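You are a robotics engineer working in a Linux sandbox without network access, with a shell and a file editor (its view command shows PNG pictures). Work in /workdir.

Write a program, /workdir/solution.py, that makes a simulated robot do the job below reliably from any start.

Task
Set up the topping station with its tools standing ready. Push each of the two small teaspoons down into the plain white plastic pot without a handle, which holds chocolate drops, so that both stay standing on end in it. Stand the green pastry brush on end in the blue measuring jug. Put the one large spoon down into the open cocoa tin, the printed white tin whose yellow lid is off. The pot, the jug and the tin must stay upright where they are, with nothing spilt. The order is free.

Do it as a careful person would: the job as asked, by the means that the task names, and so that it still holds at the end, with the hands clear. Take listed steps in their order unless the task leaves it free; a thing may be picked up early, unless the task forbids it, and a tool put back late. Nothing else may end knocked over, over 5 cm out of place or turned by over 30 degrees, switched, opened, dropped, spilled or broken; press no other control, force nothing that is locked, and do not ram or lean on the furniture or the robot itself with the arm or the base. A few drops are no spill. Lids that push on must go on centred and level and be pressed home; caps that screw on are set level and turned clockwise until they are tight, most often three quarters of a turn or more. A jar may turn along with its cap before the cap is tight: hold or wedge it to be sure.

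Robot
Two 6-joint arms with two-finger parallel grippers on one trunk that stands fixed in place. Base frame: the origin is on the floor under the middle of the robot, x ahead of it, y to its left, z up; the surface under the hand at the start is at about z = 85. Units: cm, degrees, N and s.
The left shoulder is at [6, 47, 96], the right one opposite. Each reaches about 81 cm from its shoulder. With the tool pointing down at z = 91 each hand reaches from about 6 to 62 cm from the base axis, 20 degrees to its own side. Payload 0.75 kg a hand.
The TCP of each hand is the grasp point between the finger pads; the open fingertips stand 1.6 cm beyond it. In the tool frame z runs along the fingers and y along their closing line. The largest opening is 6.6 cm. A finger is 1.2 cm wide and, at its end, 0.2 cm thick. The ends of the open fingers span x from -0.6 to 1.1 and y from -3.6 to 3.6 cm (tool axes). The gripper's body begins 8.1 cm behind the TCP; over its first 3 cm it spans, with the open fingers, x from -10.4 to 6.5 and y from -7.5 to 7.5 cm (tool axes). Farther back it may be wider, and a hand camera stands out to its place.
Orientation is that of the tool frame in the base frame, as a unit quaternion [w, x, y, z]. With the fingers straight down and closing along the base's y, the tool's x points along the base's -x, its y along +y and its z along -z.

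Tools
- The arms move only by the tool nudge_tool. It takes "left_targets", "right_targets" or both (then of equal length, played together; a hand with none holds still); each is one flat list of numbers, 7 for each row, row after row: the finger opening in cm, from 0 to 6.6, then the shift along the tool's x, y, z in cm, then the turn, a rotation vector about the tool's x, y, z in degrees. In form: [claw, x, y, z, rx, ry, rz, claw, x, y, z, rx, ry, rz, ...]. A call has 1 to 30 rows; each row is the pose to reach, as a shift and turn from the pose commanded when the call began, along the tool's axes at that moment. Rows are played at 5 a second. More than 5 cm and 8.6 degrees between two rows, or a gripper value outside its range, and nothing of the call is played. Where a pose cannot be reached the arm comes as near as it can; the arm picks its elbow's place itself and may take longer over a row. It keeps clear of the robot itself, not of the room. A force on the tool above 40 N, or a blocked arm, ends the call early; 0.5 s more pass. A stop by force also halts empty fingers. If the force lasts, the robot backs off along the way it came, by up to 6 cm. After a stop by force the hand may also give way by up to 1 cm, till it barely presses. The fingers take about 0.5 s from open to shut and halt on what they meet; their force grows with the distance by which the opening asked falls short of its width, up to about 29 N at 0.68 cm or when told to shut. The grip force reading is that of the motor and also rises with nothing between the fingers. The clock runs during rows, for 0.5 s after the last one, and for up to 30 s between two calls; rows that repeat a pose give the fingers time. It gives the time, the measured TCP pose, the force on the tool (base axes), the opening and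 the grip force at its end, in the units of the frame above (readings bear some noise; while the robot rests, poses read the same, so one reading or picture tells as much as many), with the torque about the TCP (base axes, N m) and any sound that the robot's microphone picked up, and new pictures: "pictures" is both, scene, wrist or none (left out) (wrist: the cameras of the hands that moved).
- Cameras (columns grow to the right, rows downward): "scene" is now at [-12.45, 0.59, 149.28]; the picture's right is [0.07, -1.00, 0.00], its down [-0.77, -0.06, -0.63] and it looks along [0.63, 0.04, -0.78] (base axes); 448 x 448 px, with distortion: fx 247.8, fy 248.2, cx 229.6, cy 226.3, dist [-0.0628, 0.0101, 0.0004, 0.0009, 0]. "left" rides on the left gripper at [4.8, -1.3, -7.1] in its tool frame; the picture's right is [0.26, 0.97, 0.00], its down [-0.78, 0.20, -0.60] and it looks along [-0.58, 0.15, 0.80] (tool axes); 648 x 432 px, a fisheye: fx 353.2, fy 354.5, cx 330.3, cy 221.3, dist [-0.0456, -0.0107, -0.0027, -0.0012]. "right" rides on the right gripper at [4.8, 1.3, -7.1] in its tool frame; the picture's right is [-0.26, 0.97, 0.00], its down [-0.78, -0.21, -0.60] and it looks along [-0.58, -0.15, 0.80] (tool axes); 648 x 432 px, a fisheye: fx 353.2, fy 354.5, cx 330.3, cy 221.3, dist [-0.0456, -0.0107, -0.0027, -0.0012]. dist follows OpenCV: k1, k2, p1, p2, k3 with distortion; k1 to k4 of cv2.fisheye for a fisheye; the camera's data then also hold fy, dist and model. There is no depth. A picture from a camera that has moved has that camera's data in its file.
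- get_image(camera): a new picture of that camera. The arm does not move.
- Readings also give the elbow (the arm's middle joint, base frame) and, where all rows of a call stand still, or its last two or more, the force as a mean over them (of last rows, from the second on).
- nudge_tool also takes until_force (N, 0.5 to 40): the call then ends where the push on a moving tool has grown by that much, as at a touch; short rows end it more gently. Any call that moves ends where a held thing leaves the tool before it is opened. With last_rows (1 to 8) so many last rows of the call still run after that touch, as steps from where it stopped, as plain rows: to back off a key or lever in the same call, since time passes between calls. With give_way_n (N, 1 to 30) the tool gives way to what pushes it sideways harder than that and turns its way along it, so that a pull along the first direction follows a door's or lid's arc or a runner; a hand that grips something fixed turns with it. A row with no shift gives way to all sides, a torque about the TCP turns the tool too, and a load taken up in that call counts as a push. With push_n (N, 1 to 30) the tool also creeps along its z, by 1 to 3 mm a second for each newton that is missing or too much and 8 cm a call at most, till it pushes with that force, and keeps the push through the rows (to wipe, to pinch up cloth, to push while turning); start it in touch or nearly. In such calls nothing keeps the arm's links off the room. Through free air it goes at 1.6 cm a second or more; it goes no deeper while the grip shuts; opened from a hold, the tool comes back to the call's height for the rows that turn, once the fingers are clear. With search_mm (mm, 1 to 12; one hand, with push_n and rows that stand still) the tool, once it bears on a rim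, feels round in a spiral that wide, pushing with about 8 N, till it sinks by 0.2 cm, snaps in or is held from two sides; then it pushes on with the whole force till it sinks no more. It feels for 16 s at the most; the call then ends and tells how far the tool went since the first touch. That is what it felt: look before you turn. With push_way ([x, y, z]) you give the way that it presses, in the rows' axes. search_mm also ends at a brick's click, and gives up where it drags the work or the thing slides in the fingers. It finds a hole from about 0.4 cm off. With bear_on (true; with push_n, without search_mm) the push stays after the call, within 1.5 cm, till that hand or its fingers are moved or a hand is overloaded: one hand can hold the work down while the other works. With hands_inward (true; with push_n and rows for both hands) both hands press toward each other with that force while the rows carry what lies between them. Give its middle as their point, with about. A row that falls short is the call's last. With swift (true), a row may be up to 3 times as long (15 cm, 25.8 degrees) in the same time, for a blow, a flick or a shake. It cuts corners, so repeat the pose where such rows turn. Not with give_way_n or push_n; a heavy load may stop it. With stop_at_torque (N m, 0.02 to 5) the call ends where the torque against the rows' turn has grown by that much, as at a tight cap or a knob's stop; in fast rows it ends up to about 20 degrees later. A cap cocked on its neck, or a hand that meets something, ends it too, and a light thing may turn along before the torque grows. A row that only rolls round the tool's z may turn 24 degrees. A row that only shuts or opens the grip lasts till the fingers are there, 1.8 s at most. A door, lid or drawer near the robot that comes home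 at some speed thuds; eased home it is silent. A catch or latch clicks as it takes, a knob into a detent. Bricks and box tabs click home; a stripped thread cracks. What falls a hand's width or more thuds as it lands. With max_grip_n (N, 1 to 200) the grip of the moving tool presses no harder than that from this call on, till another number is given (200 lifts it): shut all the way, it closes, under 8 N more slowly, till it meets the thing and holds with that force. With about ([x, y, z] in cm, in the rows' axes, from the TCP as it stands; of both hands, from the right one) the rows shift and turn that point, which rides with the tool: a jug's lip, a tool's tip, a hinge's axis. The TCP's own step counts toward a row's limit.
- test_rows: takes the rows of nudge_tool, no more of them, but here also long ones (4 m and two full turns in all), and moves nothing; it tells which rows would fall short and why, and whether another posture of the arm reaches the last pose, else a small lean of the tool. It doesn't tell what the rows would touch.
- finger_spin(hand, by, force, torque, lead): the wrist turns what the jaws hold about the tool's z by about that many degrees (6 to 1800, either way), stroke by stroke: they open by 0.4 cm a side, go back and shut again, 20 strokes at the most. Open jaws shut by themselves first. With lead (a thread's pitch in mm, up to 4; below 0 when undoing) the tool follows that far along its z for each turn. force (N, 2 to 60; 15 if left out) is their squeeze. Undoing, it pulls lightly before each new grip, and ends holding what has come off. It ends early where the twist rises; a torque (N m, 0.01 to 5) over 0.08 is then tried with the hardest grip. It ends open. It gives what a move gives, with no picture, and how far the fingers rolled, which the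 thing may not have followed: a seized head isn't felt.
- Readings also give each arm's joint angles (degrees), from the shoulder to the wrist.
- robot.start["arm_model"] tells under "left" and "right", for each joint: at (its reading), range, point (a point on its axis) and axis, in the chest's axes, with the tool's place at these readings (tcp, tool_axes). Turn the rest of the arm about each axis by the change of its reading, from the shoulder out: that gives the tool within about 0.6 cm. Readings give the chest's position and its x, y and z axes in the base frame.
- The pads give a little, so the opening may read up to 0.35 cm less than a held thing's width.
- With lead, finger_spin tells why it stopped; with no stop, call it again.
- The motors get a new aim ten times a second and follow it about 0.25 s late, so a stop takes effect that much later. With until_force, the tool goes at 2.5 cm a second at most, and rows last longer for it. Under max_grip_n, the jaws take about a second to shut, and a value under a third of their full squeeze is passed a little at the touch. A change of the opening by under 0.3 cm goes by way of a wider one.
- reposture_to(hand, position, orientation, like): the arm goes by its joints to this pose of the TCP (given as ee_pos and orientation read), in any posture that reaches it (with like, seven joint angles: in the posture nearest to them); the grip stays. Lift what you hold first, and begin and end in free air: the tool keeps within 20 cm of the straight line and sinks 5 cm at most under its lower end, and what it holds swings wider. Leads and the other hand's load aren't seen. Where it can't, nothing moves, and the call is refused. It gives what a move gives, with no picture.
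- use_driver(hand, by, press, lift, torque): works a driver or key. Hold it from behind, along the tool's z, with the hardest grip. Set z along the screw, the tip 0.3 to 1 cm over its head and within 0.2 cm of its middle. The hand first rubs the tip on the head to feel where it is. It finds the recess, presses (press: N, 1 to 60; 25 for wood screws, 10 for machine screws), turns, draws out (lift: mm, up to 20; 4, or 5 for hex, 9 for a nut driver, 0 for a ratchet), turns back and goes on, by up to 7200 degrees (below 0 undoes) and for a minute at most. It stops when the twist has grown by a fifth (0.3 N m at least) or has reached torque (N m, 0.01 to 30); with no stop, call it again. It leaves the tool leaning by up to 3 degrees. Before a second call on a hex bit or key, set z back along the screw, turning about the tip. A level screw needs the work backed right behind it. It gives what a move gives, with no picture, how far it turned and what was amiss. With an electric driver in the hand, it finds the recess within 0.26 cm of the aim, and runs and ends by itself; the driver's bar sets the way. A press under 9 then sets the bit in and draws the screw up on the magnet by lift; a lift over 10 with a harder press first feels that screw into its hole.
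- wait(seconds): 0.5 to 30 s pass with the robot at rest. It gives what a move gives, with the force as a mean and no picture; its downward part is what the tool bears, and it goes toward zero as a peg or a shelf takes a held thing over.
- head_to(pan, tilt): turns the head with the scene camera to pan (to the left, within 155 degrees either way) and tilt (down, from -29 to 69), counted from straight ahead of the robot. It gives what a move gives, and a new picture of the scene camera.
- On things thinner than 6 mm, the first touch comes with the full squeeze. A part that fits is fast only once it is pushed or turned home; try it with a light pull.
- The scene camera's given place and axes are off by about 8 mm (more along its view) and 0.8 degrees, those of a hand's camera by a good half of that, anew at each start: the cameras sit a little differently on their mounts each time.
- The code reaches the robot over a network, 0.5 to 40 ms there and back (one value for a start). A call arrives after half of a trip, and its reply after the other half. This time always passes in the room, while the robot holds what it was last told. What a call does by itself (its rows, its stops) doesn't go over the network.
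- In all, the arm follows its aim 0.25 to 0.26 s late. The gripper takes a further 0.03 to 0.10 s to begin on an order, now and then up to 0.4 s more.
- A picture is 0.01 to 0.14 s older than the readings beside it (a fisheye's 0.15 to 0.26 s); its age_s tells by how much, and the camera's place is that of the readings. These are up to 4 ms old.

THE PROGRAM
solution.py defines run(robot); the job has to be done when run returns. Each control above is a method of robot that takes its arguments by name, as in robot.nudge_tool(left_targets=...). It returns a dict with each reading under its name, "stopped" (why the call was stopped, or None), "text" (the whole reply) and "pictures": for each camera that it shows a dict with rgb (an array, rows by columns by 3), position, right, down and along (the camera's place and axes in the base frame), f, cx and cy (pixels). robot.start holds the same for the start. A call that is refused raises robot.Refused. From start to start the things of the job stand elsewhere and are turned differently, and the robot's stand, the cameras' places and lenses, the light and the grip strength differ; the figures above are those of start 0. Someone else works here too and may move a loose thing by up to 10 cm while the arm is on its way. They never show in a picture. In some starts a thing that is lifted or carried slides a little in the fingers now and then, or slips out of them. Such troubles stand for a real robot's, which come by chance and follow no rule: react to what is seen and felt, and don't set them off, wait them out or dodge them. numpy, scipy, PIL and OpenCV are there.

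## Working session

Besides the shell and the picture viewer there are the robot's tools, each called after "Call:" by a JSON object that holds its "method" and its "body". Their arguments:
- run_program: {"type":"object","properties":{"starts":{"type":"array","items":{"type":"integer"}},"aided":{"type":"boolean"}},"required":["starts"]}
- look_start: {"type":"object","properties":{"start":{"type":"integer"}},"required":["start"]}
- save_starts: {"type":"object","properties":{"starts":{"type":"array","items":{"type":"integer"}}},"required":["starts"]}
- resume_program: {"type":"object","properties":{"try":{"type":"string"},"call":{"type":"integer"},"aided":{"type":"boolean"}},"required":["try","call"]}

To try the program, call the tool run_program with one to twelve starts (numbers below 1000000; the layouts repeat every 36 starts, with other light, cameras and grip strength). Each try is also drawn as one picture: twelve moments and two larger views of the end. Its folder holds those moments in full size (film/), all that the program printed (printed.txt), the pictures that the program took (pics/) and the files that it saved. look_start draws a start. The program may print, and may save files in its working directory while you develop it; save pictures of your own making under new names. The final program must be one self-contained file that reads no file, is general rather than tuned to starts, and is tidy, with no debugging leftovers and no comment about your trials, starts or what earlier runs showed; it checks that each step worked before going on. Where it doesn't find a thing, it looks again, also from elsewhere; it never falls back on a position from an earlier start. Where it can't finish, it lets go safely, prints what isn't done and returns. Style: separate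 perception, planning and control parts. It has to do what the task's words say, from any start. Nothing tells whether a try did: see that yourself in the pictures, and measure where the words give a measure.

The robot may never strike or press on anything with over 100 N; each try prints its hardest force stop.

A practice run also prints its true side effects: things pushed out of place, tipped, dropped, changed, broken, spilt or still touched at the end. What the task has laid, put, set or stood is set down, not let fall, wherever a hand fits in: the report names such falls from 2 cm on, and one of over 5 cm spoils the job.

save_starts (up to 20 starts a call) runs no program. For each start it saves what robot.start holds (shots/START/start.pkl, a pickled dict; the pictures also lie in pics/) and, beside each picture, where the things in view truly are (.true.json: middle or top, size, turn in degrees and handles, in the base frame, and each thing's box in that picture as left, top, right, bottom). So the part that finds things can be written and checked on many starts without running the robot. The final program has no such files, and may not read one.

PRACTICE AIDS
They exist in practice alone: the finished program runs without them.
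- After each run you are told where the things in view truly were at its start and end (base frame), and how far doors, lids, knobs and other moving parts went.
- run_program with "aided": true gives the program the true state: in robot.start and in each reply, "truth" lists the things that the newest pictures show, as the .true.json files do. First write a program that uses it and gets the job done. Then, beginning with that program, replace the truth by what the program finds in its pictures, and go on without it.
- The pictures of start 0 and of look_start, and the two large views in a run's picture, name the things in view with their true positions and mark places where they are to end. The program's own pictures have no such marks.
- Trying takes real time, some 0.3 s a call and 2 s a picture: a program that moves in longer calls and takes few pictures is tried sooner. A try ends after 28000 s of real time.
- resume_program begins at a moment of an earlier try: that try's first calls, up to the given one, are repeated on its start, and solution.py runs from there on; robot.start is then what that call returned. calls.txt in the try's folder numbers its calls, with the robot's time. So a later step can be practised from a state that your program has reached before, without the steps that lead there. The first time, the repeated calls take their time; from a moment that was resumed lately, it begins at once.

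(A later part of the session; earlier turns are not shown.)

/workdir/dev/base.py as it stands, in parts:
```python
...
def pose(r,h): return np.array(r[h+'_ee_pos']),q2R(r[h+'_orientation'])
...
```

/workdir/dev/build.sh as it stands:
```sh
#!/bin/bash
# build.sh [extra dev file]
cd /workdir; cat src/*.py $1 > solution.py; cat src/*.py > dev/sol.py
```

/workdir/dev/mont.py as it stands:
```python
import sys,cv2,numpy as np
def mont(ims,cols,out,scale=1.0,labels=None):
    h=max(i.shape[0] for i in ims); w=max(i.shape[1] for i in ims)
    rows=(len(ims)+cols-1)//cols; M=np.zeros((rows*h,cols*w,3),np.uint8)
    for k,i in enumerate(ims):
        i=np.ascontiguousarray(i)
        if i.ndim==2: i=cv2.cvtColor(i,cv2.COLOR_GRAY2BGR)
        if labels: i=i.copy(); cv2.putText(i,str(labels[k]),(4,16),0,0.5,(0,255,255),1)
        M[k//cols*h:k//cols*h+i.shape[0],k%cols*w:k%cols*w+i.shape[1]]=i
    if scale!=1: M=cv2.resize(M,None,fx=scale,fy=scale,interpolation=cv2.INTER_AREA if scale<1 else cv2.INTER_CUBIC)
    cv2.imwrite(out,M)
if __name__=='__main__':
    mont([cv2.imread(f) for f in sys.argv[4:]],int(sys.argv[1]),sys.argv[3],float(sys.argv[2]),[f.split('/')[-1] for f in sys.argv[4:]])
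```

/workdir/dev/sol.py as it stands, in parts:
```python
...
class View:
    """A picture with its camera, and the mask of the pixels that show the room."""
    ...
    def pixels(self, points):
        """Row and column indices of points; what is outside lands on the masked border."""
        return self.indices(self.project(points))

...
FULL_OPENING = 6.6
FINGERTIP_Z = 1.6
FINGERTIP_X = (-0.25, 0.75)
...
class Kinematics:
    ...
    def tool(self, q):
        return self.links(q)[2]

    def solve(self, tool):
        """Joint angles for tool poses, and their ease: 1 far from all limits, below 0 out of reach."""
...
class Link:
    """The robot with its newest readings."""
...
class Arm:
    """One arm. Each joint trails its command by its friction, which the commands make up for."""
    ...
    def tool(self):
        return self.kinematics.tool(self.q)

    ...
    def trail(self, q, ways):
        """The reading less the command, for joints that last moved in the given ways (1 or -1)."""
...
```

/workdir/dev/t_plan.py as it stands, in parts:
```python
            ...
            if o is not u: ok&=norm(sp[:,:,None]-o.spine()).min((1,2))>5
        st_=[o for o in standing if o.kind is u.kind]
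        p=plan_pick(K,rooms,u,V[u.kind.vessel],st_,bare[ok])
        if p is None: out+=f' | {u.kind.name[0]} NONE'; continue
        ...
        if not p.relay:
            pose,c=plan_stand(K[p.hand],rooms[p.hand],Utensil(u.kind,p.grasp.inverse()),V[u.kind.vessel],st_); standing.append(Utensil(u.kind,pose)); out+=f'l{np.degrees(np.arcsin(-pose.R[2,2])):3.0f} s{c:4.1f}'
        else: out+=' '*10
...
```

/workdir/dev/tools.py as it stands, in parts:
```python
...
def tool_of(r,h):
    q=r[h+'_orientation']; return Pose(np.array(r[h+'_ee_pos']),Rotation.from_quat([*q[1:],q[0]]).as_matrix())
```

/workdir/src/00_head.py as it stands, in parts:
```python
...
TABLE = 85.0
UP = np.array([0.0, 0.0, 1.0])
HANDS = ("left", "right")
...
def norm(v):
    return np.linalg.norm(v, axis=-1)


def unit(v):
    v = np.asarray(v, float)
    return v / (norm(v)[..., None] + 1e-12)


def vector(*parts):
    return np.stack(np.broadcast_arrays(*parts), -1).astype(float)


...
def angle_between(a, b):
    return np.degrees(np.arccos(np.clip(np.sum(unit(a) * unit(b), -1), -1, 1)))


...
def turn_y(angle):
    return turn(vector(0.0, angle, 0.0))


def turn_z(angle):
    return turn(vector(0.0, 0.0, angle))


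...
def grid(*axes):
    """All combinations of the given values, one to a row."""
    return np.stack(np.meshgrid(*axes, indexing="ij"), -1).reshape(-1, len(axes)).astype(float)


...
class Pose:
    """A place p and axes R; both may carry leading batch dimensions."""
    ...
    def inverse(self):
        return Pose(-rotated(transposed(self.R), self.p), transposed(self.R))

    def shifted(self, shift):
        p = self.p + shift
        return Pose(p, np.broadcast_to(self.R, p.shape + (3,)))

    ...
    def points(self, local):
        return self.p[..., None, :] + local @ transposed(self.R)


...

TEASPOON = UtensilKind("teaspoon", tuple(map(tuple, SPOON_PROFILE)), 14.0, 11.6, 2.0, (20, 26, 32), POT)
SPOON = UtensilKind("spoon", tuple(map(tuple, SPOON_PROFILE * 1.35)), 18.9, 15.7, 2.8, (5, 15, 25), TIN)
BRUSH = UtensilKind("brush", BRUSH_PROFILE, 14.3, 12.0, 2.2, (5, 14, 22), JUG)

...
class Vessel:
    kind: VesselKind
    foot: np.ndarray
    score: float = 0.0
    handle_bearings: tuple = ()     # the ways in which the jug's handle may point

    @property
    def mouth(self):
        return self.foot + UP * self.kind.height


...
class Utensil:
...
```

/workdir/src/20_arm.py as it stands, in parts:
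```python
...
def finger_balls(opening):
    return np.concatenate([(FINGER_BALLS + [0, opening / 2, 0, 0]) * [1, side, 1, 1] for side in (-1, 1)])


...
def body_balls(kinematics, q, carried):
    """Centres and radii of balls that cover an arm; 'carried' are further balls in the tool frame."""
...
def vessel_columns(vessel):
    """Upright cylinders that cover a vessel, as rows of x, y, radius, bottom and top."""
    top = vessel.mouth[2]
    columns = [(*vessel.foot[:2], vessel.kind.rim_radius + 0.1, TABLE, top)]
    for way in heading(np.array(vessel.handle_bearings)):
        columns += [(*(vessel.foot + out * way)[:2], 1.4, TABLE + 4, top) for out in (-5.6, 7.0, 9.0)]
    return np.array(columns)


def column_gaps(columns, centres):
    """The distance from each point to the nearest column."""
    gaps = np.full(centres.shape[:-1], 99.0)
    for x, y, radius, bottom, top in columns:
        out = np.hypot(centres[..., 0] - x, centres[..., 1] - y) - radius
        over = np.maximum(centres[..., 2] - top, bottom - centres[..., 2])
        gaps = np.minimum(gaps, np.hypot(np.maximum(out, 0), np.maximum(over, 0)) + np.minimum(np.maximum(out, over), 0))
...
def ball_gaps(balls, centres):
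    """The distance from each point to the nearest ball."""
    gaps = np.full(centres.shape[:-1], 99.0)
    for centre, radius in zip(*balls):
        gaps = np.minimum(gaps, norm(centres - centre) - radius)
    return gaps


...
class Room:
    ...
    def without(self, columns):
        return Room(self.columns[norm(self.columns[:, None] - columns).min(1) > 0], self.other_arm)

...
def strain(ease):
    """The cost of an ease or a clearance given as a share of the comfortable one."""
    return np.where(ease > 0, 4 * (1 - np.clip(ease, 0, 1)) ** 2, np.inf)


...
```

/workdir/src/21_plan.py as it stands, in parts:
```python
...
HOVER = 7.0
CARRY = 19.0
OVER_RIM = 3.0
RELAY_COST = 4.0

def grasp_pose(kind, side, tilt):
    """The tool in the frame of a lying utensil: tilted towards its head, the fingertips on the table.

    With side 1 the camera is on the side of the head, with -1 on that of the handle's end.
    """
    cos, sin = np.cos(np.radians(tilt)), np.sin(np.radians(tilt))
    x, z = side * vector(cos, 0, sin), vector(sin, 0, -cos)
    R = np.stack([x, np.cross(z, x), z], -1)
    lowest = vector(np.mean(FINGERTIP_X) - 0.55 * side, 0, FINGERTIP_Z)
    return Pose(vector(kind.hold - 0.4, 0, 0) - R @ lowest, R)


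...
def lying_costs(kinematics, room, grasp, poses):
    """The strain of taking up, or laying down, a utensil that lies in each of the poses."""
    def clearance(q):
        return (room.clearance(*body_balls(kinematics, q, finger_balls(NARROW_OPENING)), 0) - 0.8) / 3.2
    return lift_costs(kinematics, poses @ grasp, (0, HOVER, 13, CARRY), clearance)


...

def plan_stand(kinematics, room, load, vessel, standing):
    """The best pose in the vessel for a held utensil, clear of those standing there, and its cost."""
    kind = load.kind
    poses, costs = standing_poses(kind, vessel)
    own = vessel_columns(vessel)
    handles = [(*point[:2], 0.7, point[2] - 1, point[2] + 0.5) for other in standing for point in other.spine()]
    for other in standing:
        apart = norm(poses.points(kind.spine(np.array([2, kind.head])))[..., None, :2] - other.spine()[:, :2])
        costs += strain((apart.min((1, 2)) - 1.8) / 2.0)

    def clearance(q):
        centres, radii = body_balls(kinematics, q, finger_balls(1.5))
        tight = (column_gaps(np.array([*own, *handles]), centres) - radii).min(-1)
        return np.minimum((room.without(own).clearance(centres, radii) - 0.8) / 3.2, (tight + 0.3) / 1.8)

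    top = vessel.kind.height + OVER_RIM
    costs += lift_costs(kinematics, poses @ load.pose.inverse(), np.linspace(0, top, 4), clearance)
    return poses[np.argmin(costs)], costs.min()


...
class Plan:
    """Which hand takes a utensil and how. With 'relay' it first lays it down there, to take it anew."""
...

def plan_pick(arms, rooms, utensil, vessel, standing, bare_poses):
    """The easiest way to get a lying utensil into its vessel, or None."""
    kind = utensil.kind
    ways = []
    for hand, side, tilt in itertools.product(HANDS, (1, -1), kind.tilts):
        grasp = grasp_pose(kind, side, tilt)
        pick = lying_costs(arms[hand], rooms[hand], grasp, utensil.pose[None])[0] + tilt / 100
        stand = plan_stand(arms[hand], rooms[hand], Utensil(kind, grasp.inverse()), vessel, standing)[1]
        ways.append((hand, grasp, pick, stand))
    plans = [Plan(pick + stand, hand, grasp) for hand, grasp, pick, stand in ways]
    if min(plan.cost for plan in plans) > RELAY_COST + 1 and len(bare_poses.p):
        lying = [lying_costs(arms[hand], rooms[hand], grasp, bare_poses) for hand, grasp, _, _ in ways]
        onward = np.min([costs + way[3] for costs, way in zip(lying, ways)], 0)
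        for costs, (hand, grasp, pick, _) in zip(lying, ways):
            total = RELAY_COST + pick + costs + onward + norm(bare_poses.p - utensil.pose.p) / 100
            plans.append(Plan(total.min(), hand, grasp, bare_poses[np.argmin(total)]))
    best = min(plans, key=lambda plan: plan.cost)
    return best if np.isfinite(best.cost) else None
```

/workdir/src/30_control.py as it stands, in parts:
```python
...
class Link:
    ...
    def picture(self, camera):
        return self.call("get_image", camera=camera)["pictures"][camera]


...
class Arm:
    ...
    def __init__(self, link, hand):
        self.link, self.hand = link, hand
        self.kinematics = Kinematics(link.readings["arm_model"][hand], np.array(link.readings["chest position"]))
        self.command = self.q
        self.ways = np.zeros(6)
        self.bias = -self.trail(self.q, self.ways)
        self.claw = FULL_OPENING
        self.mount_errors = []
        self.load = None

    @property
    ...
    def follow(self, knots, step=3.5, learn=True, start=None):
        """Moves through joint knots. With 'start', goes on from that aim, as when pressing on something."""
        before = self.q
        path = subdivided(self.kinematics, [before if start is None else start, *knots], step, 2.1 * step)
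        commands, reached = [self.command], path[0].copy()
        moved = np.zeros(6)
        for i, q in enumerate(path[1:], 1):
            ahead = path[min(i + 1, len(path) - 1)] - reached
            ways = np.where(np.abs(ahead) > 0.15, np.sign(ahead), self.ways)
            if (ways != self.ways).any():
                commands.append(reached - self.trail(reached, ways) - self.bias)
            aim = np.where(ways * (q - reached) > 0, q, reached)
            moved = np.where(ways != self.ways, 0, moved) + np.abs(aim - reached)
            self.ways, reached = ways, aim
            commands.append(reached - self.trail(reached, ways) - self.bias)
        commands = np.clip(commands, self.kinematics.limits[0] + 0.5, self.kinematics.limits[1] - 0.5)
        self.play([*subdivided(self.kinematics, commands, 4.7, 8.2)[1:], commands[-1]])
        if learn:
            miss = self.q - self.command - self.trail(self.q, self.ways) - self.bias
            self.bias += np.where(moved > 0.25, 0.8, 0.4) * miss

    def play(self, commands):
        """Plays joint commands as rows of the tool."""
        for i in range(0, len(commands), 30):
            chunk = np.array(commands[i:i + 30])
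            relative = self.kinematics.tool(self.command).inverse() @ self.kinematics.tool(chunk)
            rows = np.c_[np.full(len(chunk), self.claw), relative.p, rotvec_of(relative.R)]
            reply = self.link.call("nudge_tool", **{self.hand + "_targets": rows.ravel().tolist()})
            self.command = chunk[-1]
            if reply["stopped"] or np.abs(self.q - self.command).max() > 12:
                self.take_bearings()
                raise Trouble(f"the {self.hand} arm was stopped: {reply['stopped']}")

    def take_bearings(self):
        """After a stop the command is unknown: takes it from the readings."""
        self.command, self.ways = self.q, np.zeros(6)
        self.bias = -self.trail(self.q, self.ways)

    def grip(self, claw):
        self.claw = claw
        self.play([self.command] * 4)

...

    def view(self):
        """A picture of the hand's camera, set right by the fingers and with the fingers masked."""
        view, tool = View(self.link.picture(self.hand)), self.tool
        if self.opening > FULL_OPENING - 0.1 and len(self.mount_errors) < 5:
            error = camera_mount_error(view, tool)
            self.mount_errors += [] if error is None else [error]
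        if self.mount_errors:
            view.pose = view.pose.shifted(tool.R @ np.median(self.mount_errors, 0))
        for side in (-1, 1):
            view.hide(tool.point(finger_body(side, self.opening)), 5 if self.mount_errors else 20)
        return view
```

```bash
cd /workdir/dev; cat > t_E.py <<'EOF'
from tools import *
for s in (5,22):
    L=pickle.load(open(f'/workdir/runs/008_start{s}/log.pkl','rb')); st=L['log'][0][2]
    class R: start=st
    link=Link(R); arms={h:Arm(link,h) for h in HANDS}
    for h in HANDS:
        a=arms[h]; K=a.kinematics; q0=a.q; print(s,h,'q0',q0,'tool err',tool_of(st,h).p-a.tool.p)
        E0=K.tool(q0-a.trail(q0,np.zeros(6)))@K.tool(q0).inverse()
        for hh,q,c,w,t in L['notes']:
            if hh==h and t is not None:
                c2=K.solve(E0@K.tool(c))[0]
                print('   q',q.round(0),'miss',q-c-a.trail(q,w),' withE0',q-c2-a.trail(q,w))
EOF
python t_E.py
```

```text
5 left q0 [-49.1   3.8  61.2  -0.  115.5 -49. ] tool err [ 0.01  0.   -0.  ]
   q [-43.  -5.  80.   1.  85.  -2.] miss [-0.12 -0.78 -0.09  0.14 -0.16 -0.28]  withE0 [-0.26  0.15  0.25  0.34  0.02 -0.37]
   q [-35.  30.  55.  39.  41. -40.] miss [ 0.04 -0.47 -0.4  -0.92  0.45  0.31]  withE0 [-0.06  0.17  0.64 -0.28  0.27 -0.05]
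   q [-45.  15.  70. -19.  70.  40.] miss [ 0.02 -0.82 -0.26 -0.05 -0.31  0.28]  withE0 [-0.02  0.01  0.38  0.06 -0.35  0.25]
   q [-25. -20. 100.  10.  79. -40.] miss [ 0.19 -0.65 -0.12 -0.43 -0.44  0.08]  withE0 [-0.4   0.21  0.02  0.34 -0.05 -0.33]
   q [-30.  35.  34. -30.  51.  40.] miss [ 0.21 -0.37 -0.82  0.09  0.7  -0.47]  withE0 [ 0.02 -0.08  0.87  0.35  0.17 -0.08]
   q [-40.  10.  65.  10.  90.  -0.] miss [ 0.05 -0.76 -0.18 -0.15 -0.23  0.15]  withE0 [-0.1   0.1   0.35  0.11 -0.18  0.08]
   q [-45. -10.  85.  20.  60.  20.] miss [-0.03 -0.67 -0.14  0.14  0.08 -0.11]  withE0 [-0.12  0.28  0.12  0.25  0.33 -0.09]
   q [-50.  20.  50. -20.  80. -21.] miss [-0.2  -0.35 -0.77  0.17  0.17 -0.28]  withE0 [-0.18  0.38  0.11  0.13  0.01 -0.21]
   q [  3. -45. 106.  -1. 110.   2.] miss [ 2.58 -0.6  -0.06 -1.25 -0.43  2.19]  withE0 [-1.07  0.11 -0.26  0.61 -0.08 -0.58]
5 right q0 [  0.  -19.2  90.7   0.  109.    0.1] tool err [ 0.03  0.01 -0.02]
   q [41. -5. 80. -1. 85.  0.] miss [ 0.56 -0.27 -0.05 -0.76 -0.18  0.  ]  withE0 [ 0.08  0.1   0.42  0.06 -0.22 -0.28]
   q [ 35.  30.  55.  39.  40. -39.] miss [ 0.06  0.01 -0.59 -1.16  0.44  0.75]  withE0 [-0.07  0.22  0.5  -0.16  0.15  0.24]
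   q [ 45.  15.  70. -20.  70.  40.] miss [ 0.2  -0.19 -0.46 -0.3   0.19  0.13]  withE0 [-0.08  0.1   0.16  0.52 -0.03  0.01]
   q [ 25. -20. 100.  10.  80. -40.] miss [ 0.16 -0.27 -0.22 -0.49 -0.21 -0.05]  withE0 [-0.21  0.2   0.16  0.07 -0.05 -0.31]
   q [ 30.  36.  34. -30.  51.  40.] miss [ 0.05  0.22 -1.28  0.04  0.52 -0.19]  withE0 [-0.12 -0.04  0.81  0.19 -0.25  0.44]
   q [40. 10. 65. 10. 90.  0.] miss [ 0.38  0.08 -1.03 -0.78  0.42  0.33]  withE0 [-0.01  0.4  -0.38 -0.01  0.29  0.14]
   q [ 45. -10.  85.  20.  60.  20.] miss [ 0.39 -0.14 -0.4  -0.88  0.18  0.45]  withE0 [-0.21  0.22 -0.04  0.21  0.32  0.06]
   q [ 50.  20.  50. -20.  80. -21.] miss [ 0.15  0.06 -0.61 -0.37  0.29 -0.48]  withE0 [-0.24  0.21  0.2   0.52  0.01 -0.45]
   q [  0. -45. 105.   0. 110.   1.] miss [ 0.43 -0.42 -0.34 -0.19 -0.31  0.51]  withE0 [ 0.45  0.17 -0.21 -0.2   0.03  0.53]
22 left q0 [ -0.1 -19.2  90.8   0.1 108.9  -0.1] tool err [0.04 0.01 0.01]
   q [-40.  -4.  80.   0.  85.  -0.] miss [-0.42 -0.02 -0.45  0.58  0.08 -0.2 ]  withE0 [ 0.05  0.36  0.02 -0.23  0.04  0.07]
   q [-35.  30.  55.  40.  40. -40.] miss [-0.2  -0.16 -0.42  0.21  0.35  0.21]  withE0 [-0.08  0.06  0.67 -0.12 -0.01 -0.15]
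   q [-45.  16.  70. -19.  70.  39.] miss [-0.14  0.47 -1.49  1.1   0.47 -0.34]  withE0 [ 0.14  0.77 -0.87  0.24  0.37 -0.1 ]
   q [-26. -20. 100.  10.  80. -41.] miss [-0.7  -0.33 -0.38  0.62 -0.12 -0.52]  withE0 [-0.34  0.14  0.01  0.05 -0.06 -0.23]
   q [-30.  36.  34. -30.  50.  41.] miss [-0.19  0.22 -1.16  0.63  0.49 -0.04]  withE0 [-0.02 -0.01  0.9  -0.28 -0.3   0.52]
   q [-40.  10.  66.   9.  90.   1.] miss [-0.33 -0.11 -0.61  0.6   0.17 -0.05]  withE0 [ 0.05  0.21  0.04 -0.16 -0.01  0.09]
   q [-46. -10.  85.  20.  60.  20.] miss [-0.83  0.1  -0.58  1.23  0.66 -0.67]  withE0 [-0.23  0.47 -0.21  0.13  0.55 -0.26]
   q [-50.  21.  49. -20.  81. -20.] miss [-0.11  0.34 -1.17  0.88  0.73  0.08]  withE0 [ 0.28  0.49 -0.35 -0.04  0.48  0.25]
   q [ -0. -46. 106.  -1. 109.  -0.] miss [-0.5  -0.52 -0.4   0.05 -0.29 -0.27]  withE0 [-0.52  0.07 -0.27  0.06  0.05 -0.29]
22 right q0 [ 49.1   2.5  62.7   0.  115.   49.2] tool err [-0.01  0.04 -0.02]
   q [42. -5. 80. -1. 85.  2.] miss [ 0.42 -0.5  -0.37 -0.34  0.1   0.66]  withE0 [ 0.57  0.4  -0.02 -0.56  0.26  0.75]
   q [ 35.  30.  54.  40.  40. -40.] miss [-0.03 -0.43 -0.91 -0.49  0.25  0.32]  withE0 [ 0.07  0.2   0.15 -0.68 -0.02  0.1 ]
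   q [ 45.  15.  70. -20.  70.  41.] miss [ 0.05 -0.85  0.15  0.26 -0.33  0.37]  withE0 [ 0.1  -0.05  0.81  0.14 -0.36  0.42]
   q [ 24. -20. 100.  10.  80. -41.] miss [-0.64 -0.42 -0.36  0.55  0.08 -0.89]  withE0 [-0.06  0.42 -0.2  -0.23  0.29 -0.37]
   q [ 31.  35.  35. -30.  50.  41.] miss [ 0.06 -0.71  0.04  0.01  0.08  0.3 ]  withE0 [ 0.24 -0.46  1.78 -0.74 -0.47  0.72]
   q [40. 10. 66.  9. 89.  0.] miss [-0.02 -0.79  0.    0.01 -0.34 -0.18]  withE0 [ 0.13  0.05  0.56 -0.25 -0.33 -0.1 ]
   q [ 45. -10.  85.  20.  60.  20.] miss [ 0.27 -0.4  -0.18 -0.19  0.11  0.14]  withE0 [ 0.37  0.52  0.08 -0.39  0.3   0.3 ]
   q [ 50.  20.  50. -20.  80. -20.] miss [ 0.08 -0.54 -0.48  0.21  0.39 -0.1 ]  withE0 [ 0.07  0.16  0.43  0.23  0.22 -0.04]
   q [ -3. -45. 105.   1. 110.  -2.] miss [-2.82 -0.21 -0.06  1.27 -0.24 -1.91]  withE0 [ 0.78  0.48 -0.24 -0.57  0.1   0.82]
```

```bash
cd /workdir; python - <<'EOF'
p='/workdir/src/30_control.py'; s=open(p).read()
s=s.replace("""        self.command = self.q
        self.ways = np.zeros(6)
        self.bias = -self.trail(self.q, self.ways)
        self.claw = FULL_OPENING
        self.mount_errors = []
        self.load = None
""","""        self.take_bearings()
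        self.claw = FULL_OPENING
        self.load = None
        self.mount_errors = []
        self.sight = self.set_right(View(link.readings["pictures"][hand]))
        self.sight.pose = self.tool.inverse() @ self.sight.pose
""")
s=s.replace(" - self.trail(reached, ways) - self.bias)"," - self.trail(reached, ways))")
s=s.replace("""            miss = self.q - self.command - self.trail(self.q, self.ways) - self.bias
            self.bias += np.where(moved > 0.25, 0.8, 0.4) * miss
""","""            miss = self.q - self.command - self.trail(self.q, self.ways)
            self.command = self.command + np.where(moved > 0.25, 0.8, 0.4) * miss
""")
s=s.replace('''        """After a stop the command is unknown: takes it from the readings."""
        self.command, self.ways = self.q, np.zeros(6)
        self.bias = -self.trail(self.q, self.ways)
''','''        """At the start and after a stop the command is unknown: takes it from the readings."""
        self.ways = np.zeros(6)
        self.command = self.q - self.trail(self.q, self.ways)
''')
s=s.replace("self.play([self.command] * 4)","self.play([self.command] * 2)")
s=s.replace('''    def view(self):
        """A picture of the hand's camera, set right by the fingers and with the fingers masked."""
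        view, tool = View(self.link.picture(self.hand)), self.tool
''','''    def view(self):
        return self.set_right(View(self.link.picture(self.hand)))

    def set_right(self, view):
        """Corrects the place of the hand's camera by the fingers in its picture, and masks them."""
        tool = self.tool
''')
open(p,'w').write(s)

p='/workdir/src/00_head.py'; s=open(p).read()
s=s.replace("""    handle_bearings: tuple = ()     # the ways in which the jug's handle may point
""","""    handle_bearings: tuple = ()     # the ways in which the jug's handle may point
    holds: tuple = ()               # the utensils that stand in it, relative to its foot
""")
s=s.replace("(20, 26, 32)","(15, 21, 27, 33)").replace("(5, 15, 25)","(-4, 5, 15, 25)").replace("(5, 14, 22)","(-4, 5, 14, 22)")
open(p,'w').write(s)

p='/workdir/src/20_arm.py'; s=open(p).read()
s=s.replace("""    return np.array(columns)

""","""    return np.array(columns)


def leaning_columns(vessel):
    \"\"\"Cylinders that cover the handles that stand out of a vessel, whichever way they lean.\"\"\"
    return np.reshape([(*vessel.foot[:2], vessel.kind.rim_radius + 0.5 * (one.kind.length - vessel.kind.height),
                        vessel.mouth[2], TABLE + one.kind.length + 1) for one in vessel.holds], (-1, 5))

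""",1)
open(p,'w').write(s)

p='/workdir/src/21_plan.py'; s=open(p).read()
s=s.replace("CARRY = 19.0","LIFT = 11.0").replace("(0, HOVER, 13, CARRY)","(0, HOVER, LIFT)")
s=s.replace("def grasp_pose(kind, side, tilt):","def grasp_pose(hold, side, tilt):").replace("vector(kind.hold - 0.4, 0, 0)","vector(hold - 0.4, 0, 0)")
s=s.replace("""def plan_stand(kinematics, room, load, vessel, standing):""","""def plan_stand(kinematics, room, load, vessel):""")
s=s.replace("""    own = vessel_columns(vessel)
""","""    standing = [Utensil(other.kind, other.pose.shifted(vessel.foot)) for other in vessel.holds]
    own = vessel_columns(vessel)
    around = room.without(np.concatenate([own, leaning_columns(vessel)]))
""").replace("room.without(own).clearance","around.clearance")
i=s.index("def plan_pick")
s=s[:i]+'''def plan_pick(arms, rooms, utensil, vessel, bare_poses):
    """The easiest way to get a lying utensil into its vessel, or None."""
    kind = utensil.kind
    ways = []
    for hand, side, tilt in itertools.product(HANDS, (1, -1), kind.tilts):
        grasp = grasp_pose(kind.hold, side, tilt)
        ways.append((hand, grasp, plan_stand(arms[hand], rooms[hand], Utensil(kind, grasp.inverse()), vessel)[1]))

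    def lying(hand, grasp, poses):
        return lying_costs(arms[hand], rooms[hand], grasp, poses) + angle_between(grasp.R[:, 2], -UP) / 100

    plans = [Plan(lying(hand, grasp, utensil.pose[None])[0] + stand, hand, grasp) for hand, grasp, stand in ways]
    if min(plan.cost for plan in plans) > RELAY_COST + 1 and len(bare_poses.p):
        onward = np.min([lying(hand, grasp, bare_poses) + stand for hand, grasp, stand in ways], 0)
        onward += RELAY_COST + norm(bare_poses.p - utensil.pose.p) / 100
        for hand, side, tilt, share in itertools.product(HANDS, (1, -1), (-22, 0, 22), (0.25, 0.42)):
            grasp = grasp_pose(share * kind.length, side, tilt)
            pick = lying(hand, grasp, utensil.pose[None])[0] - share
            if np.isfinite(pick):
                total = pick + lying(hand, grasp, bare_poses) + onward
                plans.append(Plan(total.min(), hand, grasp, bare_poses[np.argmin(total)]))
    best = min(plans, key=lambda plan: plan.cost)
    return best if np.isfinite(best.cost) else None


def plan_view(kinematics, room, sight, points, distances, elevations, liking):
    """Joint angles from which a hand's camera sees the points well, or None.

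    'sight' is a view of that camera in the tool's frame; 'liking' adds costs for angles and camera places.
    """
    aim = unit(vector(np.mean(FINGERTIP_X) + 1.0, 0, FINGERTIP_Z) - sight.pose.p)
    across = unit(np.cross(aim, (1, 0, 0)))
    rows = grid(np.arange(0, 360, 15), elevations, np.arange(0, 360, 20), distances)
    rays = turn_z(rows[:, 0]) @ turn_y(90 + rows[:, 1]) @ turn_z(rows[:, 2])
    R = rays @ np.array([np.cross(across, aim), across, aim])
    eyes = (points.min(0) + points.max(0)) / 2 - rays[..., 2] * rows[:, 3:]
    tools = Pose(eyes - R @ sight.pose.p, R)
    q, ease = kinematics.solve(tools)
    shown = sight.free[sight.pixels(tools.inverse().points(points))].mean(-1)
    costs = strain(ease) + 10 * (1 - shown) + liking(q, eyes) + rows[:, 3] / 10
    few = np.argsort(costs)[:1500]
    lines = points + (eyes[few, None, None] - points) * np.linspace(0.1, 0.9, 12)[:, None, None]
    hidden = (np.minimum(column_gaps(room.columns, lines), ball_gaps(room.other_arm, lines)) < 0.5).any(1).mean(-1)
    clearance = room.clearance(*body_balls(kinematics, q[few], finger_balls(FULL_OPENING)))
    costs = costs[few] + 10 * hidden + strain((clearance - 2) / 4)
    return q[few[np.argmin(costs)]] if np.isfinite(costs.min()) else None
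'''
open(p,'w').write(s)

p='/workdir/dev/t_plan.py'; s=open(p).read()
s=s.replace("""        st_=[o for o in standing if o.kind is u.kind]
""","""        cols=np.concatenate([f(v) for v in V.values() for f in (vessel_columns,leaning_columns)])
        for r in rooms.values(): r.columns=cols
""").replace(",st_,bare",",bare").replace(",st_); standing.append(Utensil(u.kind,pose))","); v=V[u.kind.vessel]; v.holds+=(Utensil(u.kind,pose.shifted(-v.foot)),)")
open(p,'w').write(s)
EOF
dev/build.sh; cd dev; (python t_plan.py $(seq 0 17) > o1.txt &  python t_plan.py $(seq 18 35) > o2.txt; wait; cat o1.txt o2.txt | tr -s ' ')
```

```text
 0 | t r+1 t27 c 1.9 l -0 s 1.6 | t r+1 t33 c 7.5 l 6 s 7.2 | s l+1 t 5 c 0.1 l -0 s 0.0 | b r+1 t 5 c 0.1 l -0 s 0.0 1.9s
 1 | t l+1 t 0 c 4.9 RELAY | t r+1 t27 c 1.1 l -0 s 0.8 | s l+1 t 5 c 0.1 l -0 s 0.0 | b r+1 t 5 c 0.1 l -0 s 0.0 2.5s
 2 | t l-1 t 0 c 9.4 RELAY | t r-1 t-22 c 5.7 RELAY | s l+1 t 5 c 0.1 l -0 s 0.0 | b r+1 t 5 c 0.1 l -0 s 0.0 2.0s
 3 | t r+1 t 0 c 6.0 RELAY | t r+1 t 0 c 6.4 RELAY | s l-1 t15 c 0.5 l -6 s 0.4 | b r-1 t 5 c 2.7 l -6 s 0.4 1.8s
 4 | t l+1 t 0 c 8.2 RELAY | t l+1 t27 c 1.0 l -0 s 0.8 | s l+1 t 5 c 0.1 l -0 s 0.0 | b r+1 t-4 c 3.6 l 6 s 0.2 1.7s
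 5 | t l+1 t21 c 4.2 l -0 s 1.7 | t l+1 t33 c 4.7 l 6 s 4.3 | s l+1 t 5 c 0.1 l -0 s 0.0 | b r+1 t-4 c 1.2 l 6 s 0.2 1.1s
 6 | t r+1 t 0 c 6.7 RELAY | t l+1 t 0 c 6.7 RELAY | s l+1 t 5 c 0.1 l -0 s 0.0 | b r+1 t 5 c 0.1 l -0 s 0.0 1.7s
 7 | t r+1 t27 c 1.0 l -0 s 0.7 | t r+1 t15 c 2.7 l -6 s 2.4 | s l+1 t-4 c 0.9 l -6 s 0.8 | b r+1 t 5 c 0.1 l -0 s 0.0 2.4s
 8 | t l-1 t33 c 2.8 l -0 s 2.0 | t l+1 t21 c 6.1 l 6 s 5.9 | s l+1 t 5 c 0.1 l -0 s 0.0 | b r-1 t22 c 1.9 l 12 s 1.6 2.0s
 9 | t l+1 t33 c 3.4 l -0 s 1.8 | t l+1 t33 c 8.0 l 6 s 7.7 | s l+1 t 5 c 0.1 l -0 s 0.0 | b r+1 t-4 c 0.2 l 6 s 0.2 2.2s
10 | t r+1 t-22 c 6.3 RELAY | t r+1 t21 c 2.2 l -0 s 2.0 | s l+1 t-4 c 1.4 l -6 s 0.8 | b r+1 t 5 c 0.1 l -0 s 0.0 1.7s
11 | t l-1 t33 c 0.8 l -0 s 0.5 | t l+1 t27 c 1.3 l -0 s 1.1 | s l-1 t15 c 0.5 l -6 s 0.4 | b r-1 t-22 c 4.2 RELAY 2.6s
12 | t r+1 t-22 c 5.5 RELAY | t l+1 t21 c 1.9 l -0 s 1.6 | s l-1 t 0 c 3.7 RELAY | b r+1 t 5 c 0.1 l -0 s 0.0 2.7s
13 | t r+1 t-22 c 4.9 RELAY | t r+1 t33 c 0.8 l -0 s 0.5 | s r-1 t25 c 1.3 l 6 s 1.1 | b r+1 t14 c 0.1 l -0 s 0.0 3.3s
14 | t l+1 t33 c 1.1 l -0 s 0.7 | t l+1 t27 c 1.5 l -0 s 1.1 | s l-1 t 0 c 3.7 RELAY | b r+1 t 5 c 0.1 l -0 s 0.0 2.9s
15 | t NONE | t r+1 t33 c 3.9 l -0 s 2.0 | s l+1 t 5 c 0.1 l -0 s 0.0 | b r+1 t 5 c 0.1 l -0 s 0.0 1.3s
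16 | t r+1 t21 c 2.4 l -0 s 2.1 | t r-1 t-22 c 6.9 RELAY | s l+1 t 5 c 0.1 l -0 s 0.0 | b r+1 t-4 c 0.2 l 6 s 0.2 2.2s
17 | t r-1 t33 c 3.0 l -0 s 2.2 | t r+1 t27 c 2.7 l 6 s 2.4 | s l+1 t 5 c 0.1 l -0 s 0.0 | b r+1 t 5 c 0.1 l -0 s 0.0 1.3s
18 | t l+1 t27 c 3.9 l -0 s 1.0 | t l-1 t33 c 1.5 l -0 s 1.2 | s l+1 t15 c 0.3 l -0 s 0.0 | b r-1 t14 c 0.1 l -0 s 0.0 1.9s
19 | t r+1 t33 c 0.8 l -0 s 0.5 | t r+1 t 0 c 4.7 RELAY | s r+1 t15 c 0.8 l 6 s 0.2 | b r+1 t 5 c 0.1 l -0 s 0.0 3.5s
20 | t r-1 t33 c 3.2 l -0 s 1.6 | t r+1 t33 c 2.5 l 6 s 2.2 | s l+1 t 5 c 0.1 l -0 s 0.0 | b r+1 t 5 c 0.1 l -0 s 0.0 1.3s
21 | t r+1 t33 c 0.8 l -0 s 0.5 | t r+1 t 0 c 5.2 RELAY | s l+1 t 5 c 0.1 l -0 s 0.0 | b r-1 t14 c 0.1 l -0 s 0.0 2.6s
22 | t r+1 t-22 c 5.0 RELAY | t r-1 t 0 c 4.5 RELAY | s l+1 t 5 c 0.1 l -0 s 0.0 | b r-1 t 0 c 3.7 RELAY 3.7s
23 | t r+1 t-22 c 5.3 RELAY | t l+1 t 0 c 4.7 RELAY | s l+1 t 5 c 0.1 l -0 s 0.0 | b r+1 t 5 c 0.1 l -0 s 0.0 2.5s
24 | t r+1 t33 c 0.8 l -0 s 0.5 | t r+1 t 0 c 4.8 RELAY | s l+1 t 5 c 0.1 l -0 s 0.0 | b r+1 t 5 c 0.1 l -0 s 0.0 2.5s
25 | t l+1 t21 c 3.1 l -0 s 1.8 | t l+1 t21 c 2.3 l -0 s 2.1 | s l+1 t 5 c 0.1 l -0 s 0.0 | b r+1 t 5 c 0.3 l -0 s 0.0 1.4s
26 | t r+1 t27 c 1.4 l -0 s 1.0 | t r+1 t27 c 1.4 l -0 s 1.2 | s l+1 t 5 c 1.5 l 6 s 1.2 | b r+1 t 5 c 0.1 l -0 s 0.0 1.8s
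27 | t l+1 t27 c 1.1 l -0 s 0.8 | t l+1 t27 c 1.1 l -0 s 0.8 | s l+1 t 5 c 0.1 l -0 s 0.0 | b r+1 t 5 c 0.1 l -0 s 0.0 2.1s
28 | t r+1 t 0 c 6.7 RELAY | t l+1 t-22 c 7.2 RELAY | s l-1 t 0 c 3.8 RELAY | b r+1 t 5 c 0.1 l -0 s 0.0 1.8s
29 | t r+1 t21 c 1.6 l -0 s 1.4 | t r+1 t27 c 2.6 l -0 s 1.8 | s l+1 t 5 c 1.8 l 6 s 1.4 | b r+1 t 5 c 0.1 l -0 s 0.0 1.6s
30 | t r+1 t21 c 2.2 l -0 s 2.0 | t l-1 t-22 c 8.1 RELAY | s l+1 t 5 c 0.1 l -0 s 0.0 | b r+1 t-4 c 2.5 l 6 s 0.2 1.5s
31 | t r-1 t22 c 9.4 RELAY | t r-1 t27 c 2.3 l -6 s 1.7 | s l+1 t 5 c 0.1 l -0 s 0.0 | b r+1 t 5 c 0.1 l -0 s 0.0 2.2s
32 | t r-1 t27 c 2.6 l -6 s 2.3 | t r+1 t33 c 2.0 l -0 s 1.7 | s l+1 t 5 c 0.1 l -0 s 0.0 | b r+1 t 5 c 0.1 l -0 s 0.0 1.7s
33 | t r+1 t 0 c 4.9 RELAY | t r+1 t21 c 1.3 l -0 s 1.1 | s l+1 t 5 c 0.1 l -0 s 0.0 | b r+1 t 5 c 0.1 l -0 s 0.0 2.2s
34 | t l+1 t21 c 2.1 l -0 s 1.9 | t l+1 t15 c 8.3 l -0 s 7.5 | s l+1 t 5 c 0.1 l -0 s 0.0 | b r+1 t-4 c 0.2 l 6 s 0.2 1.9s
35 | t r+1 t21 c 1.5 l -0 s 1.2 | t l+1 t27 c 1.4 l -0 s 1.1 | s l+1 t 5 c 0.1 l -0 s 0.0 | b r+1 t 5 c 0.1 l -0 s 0.0 2.7s
```

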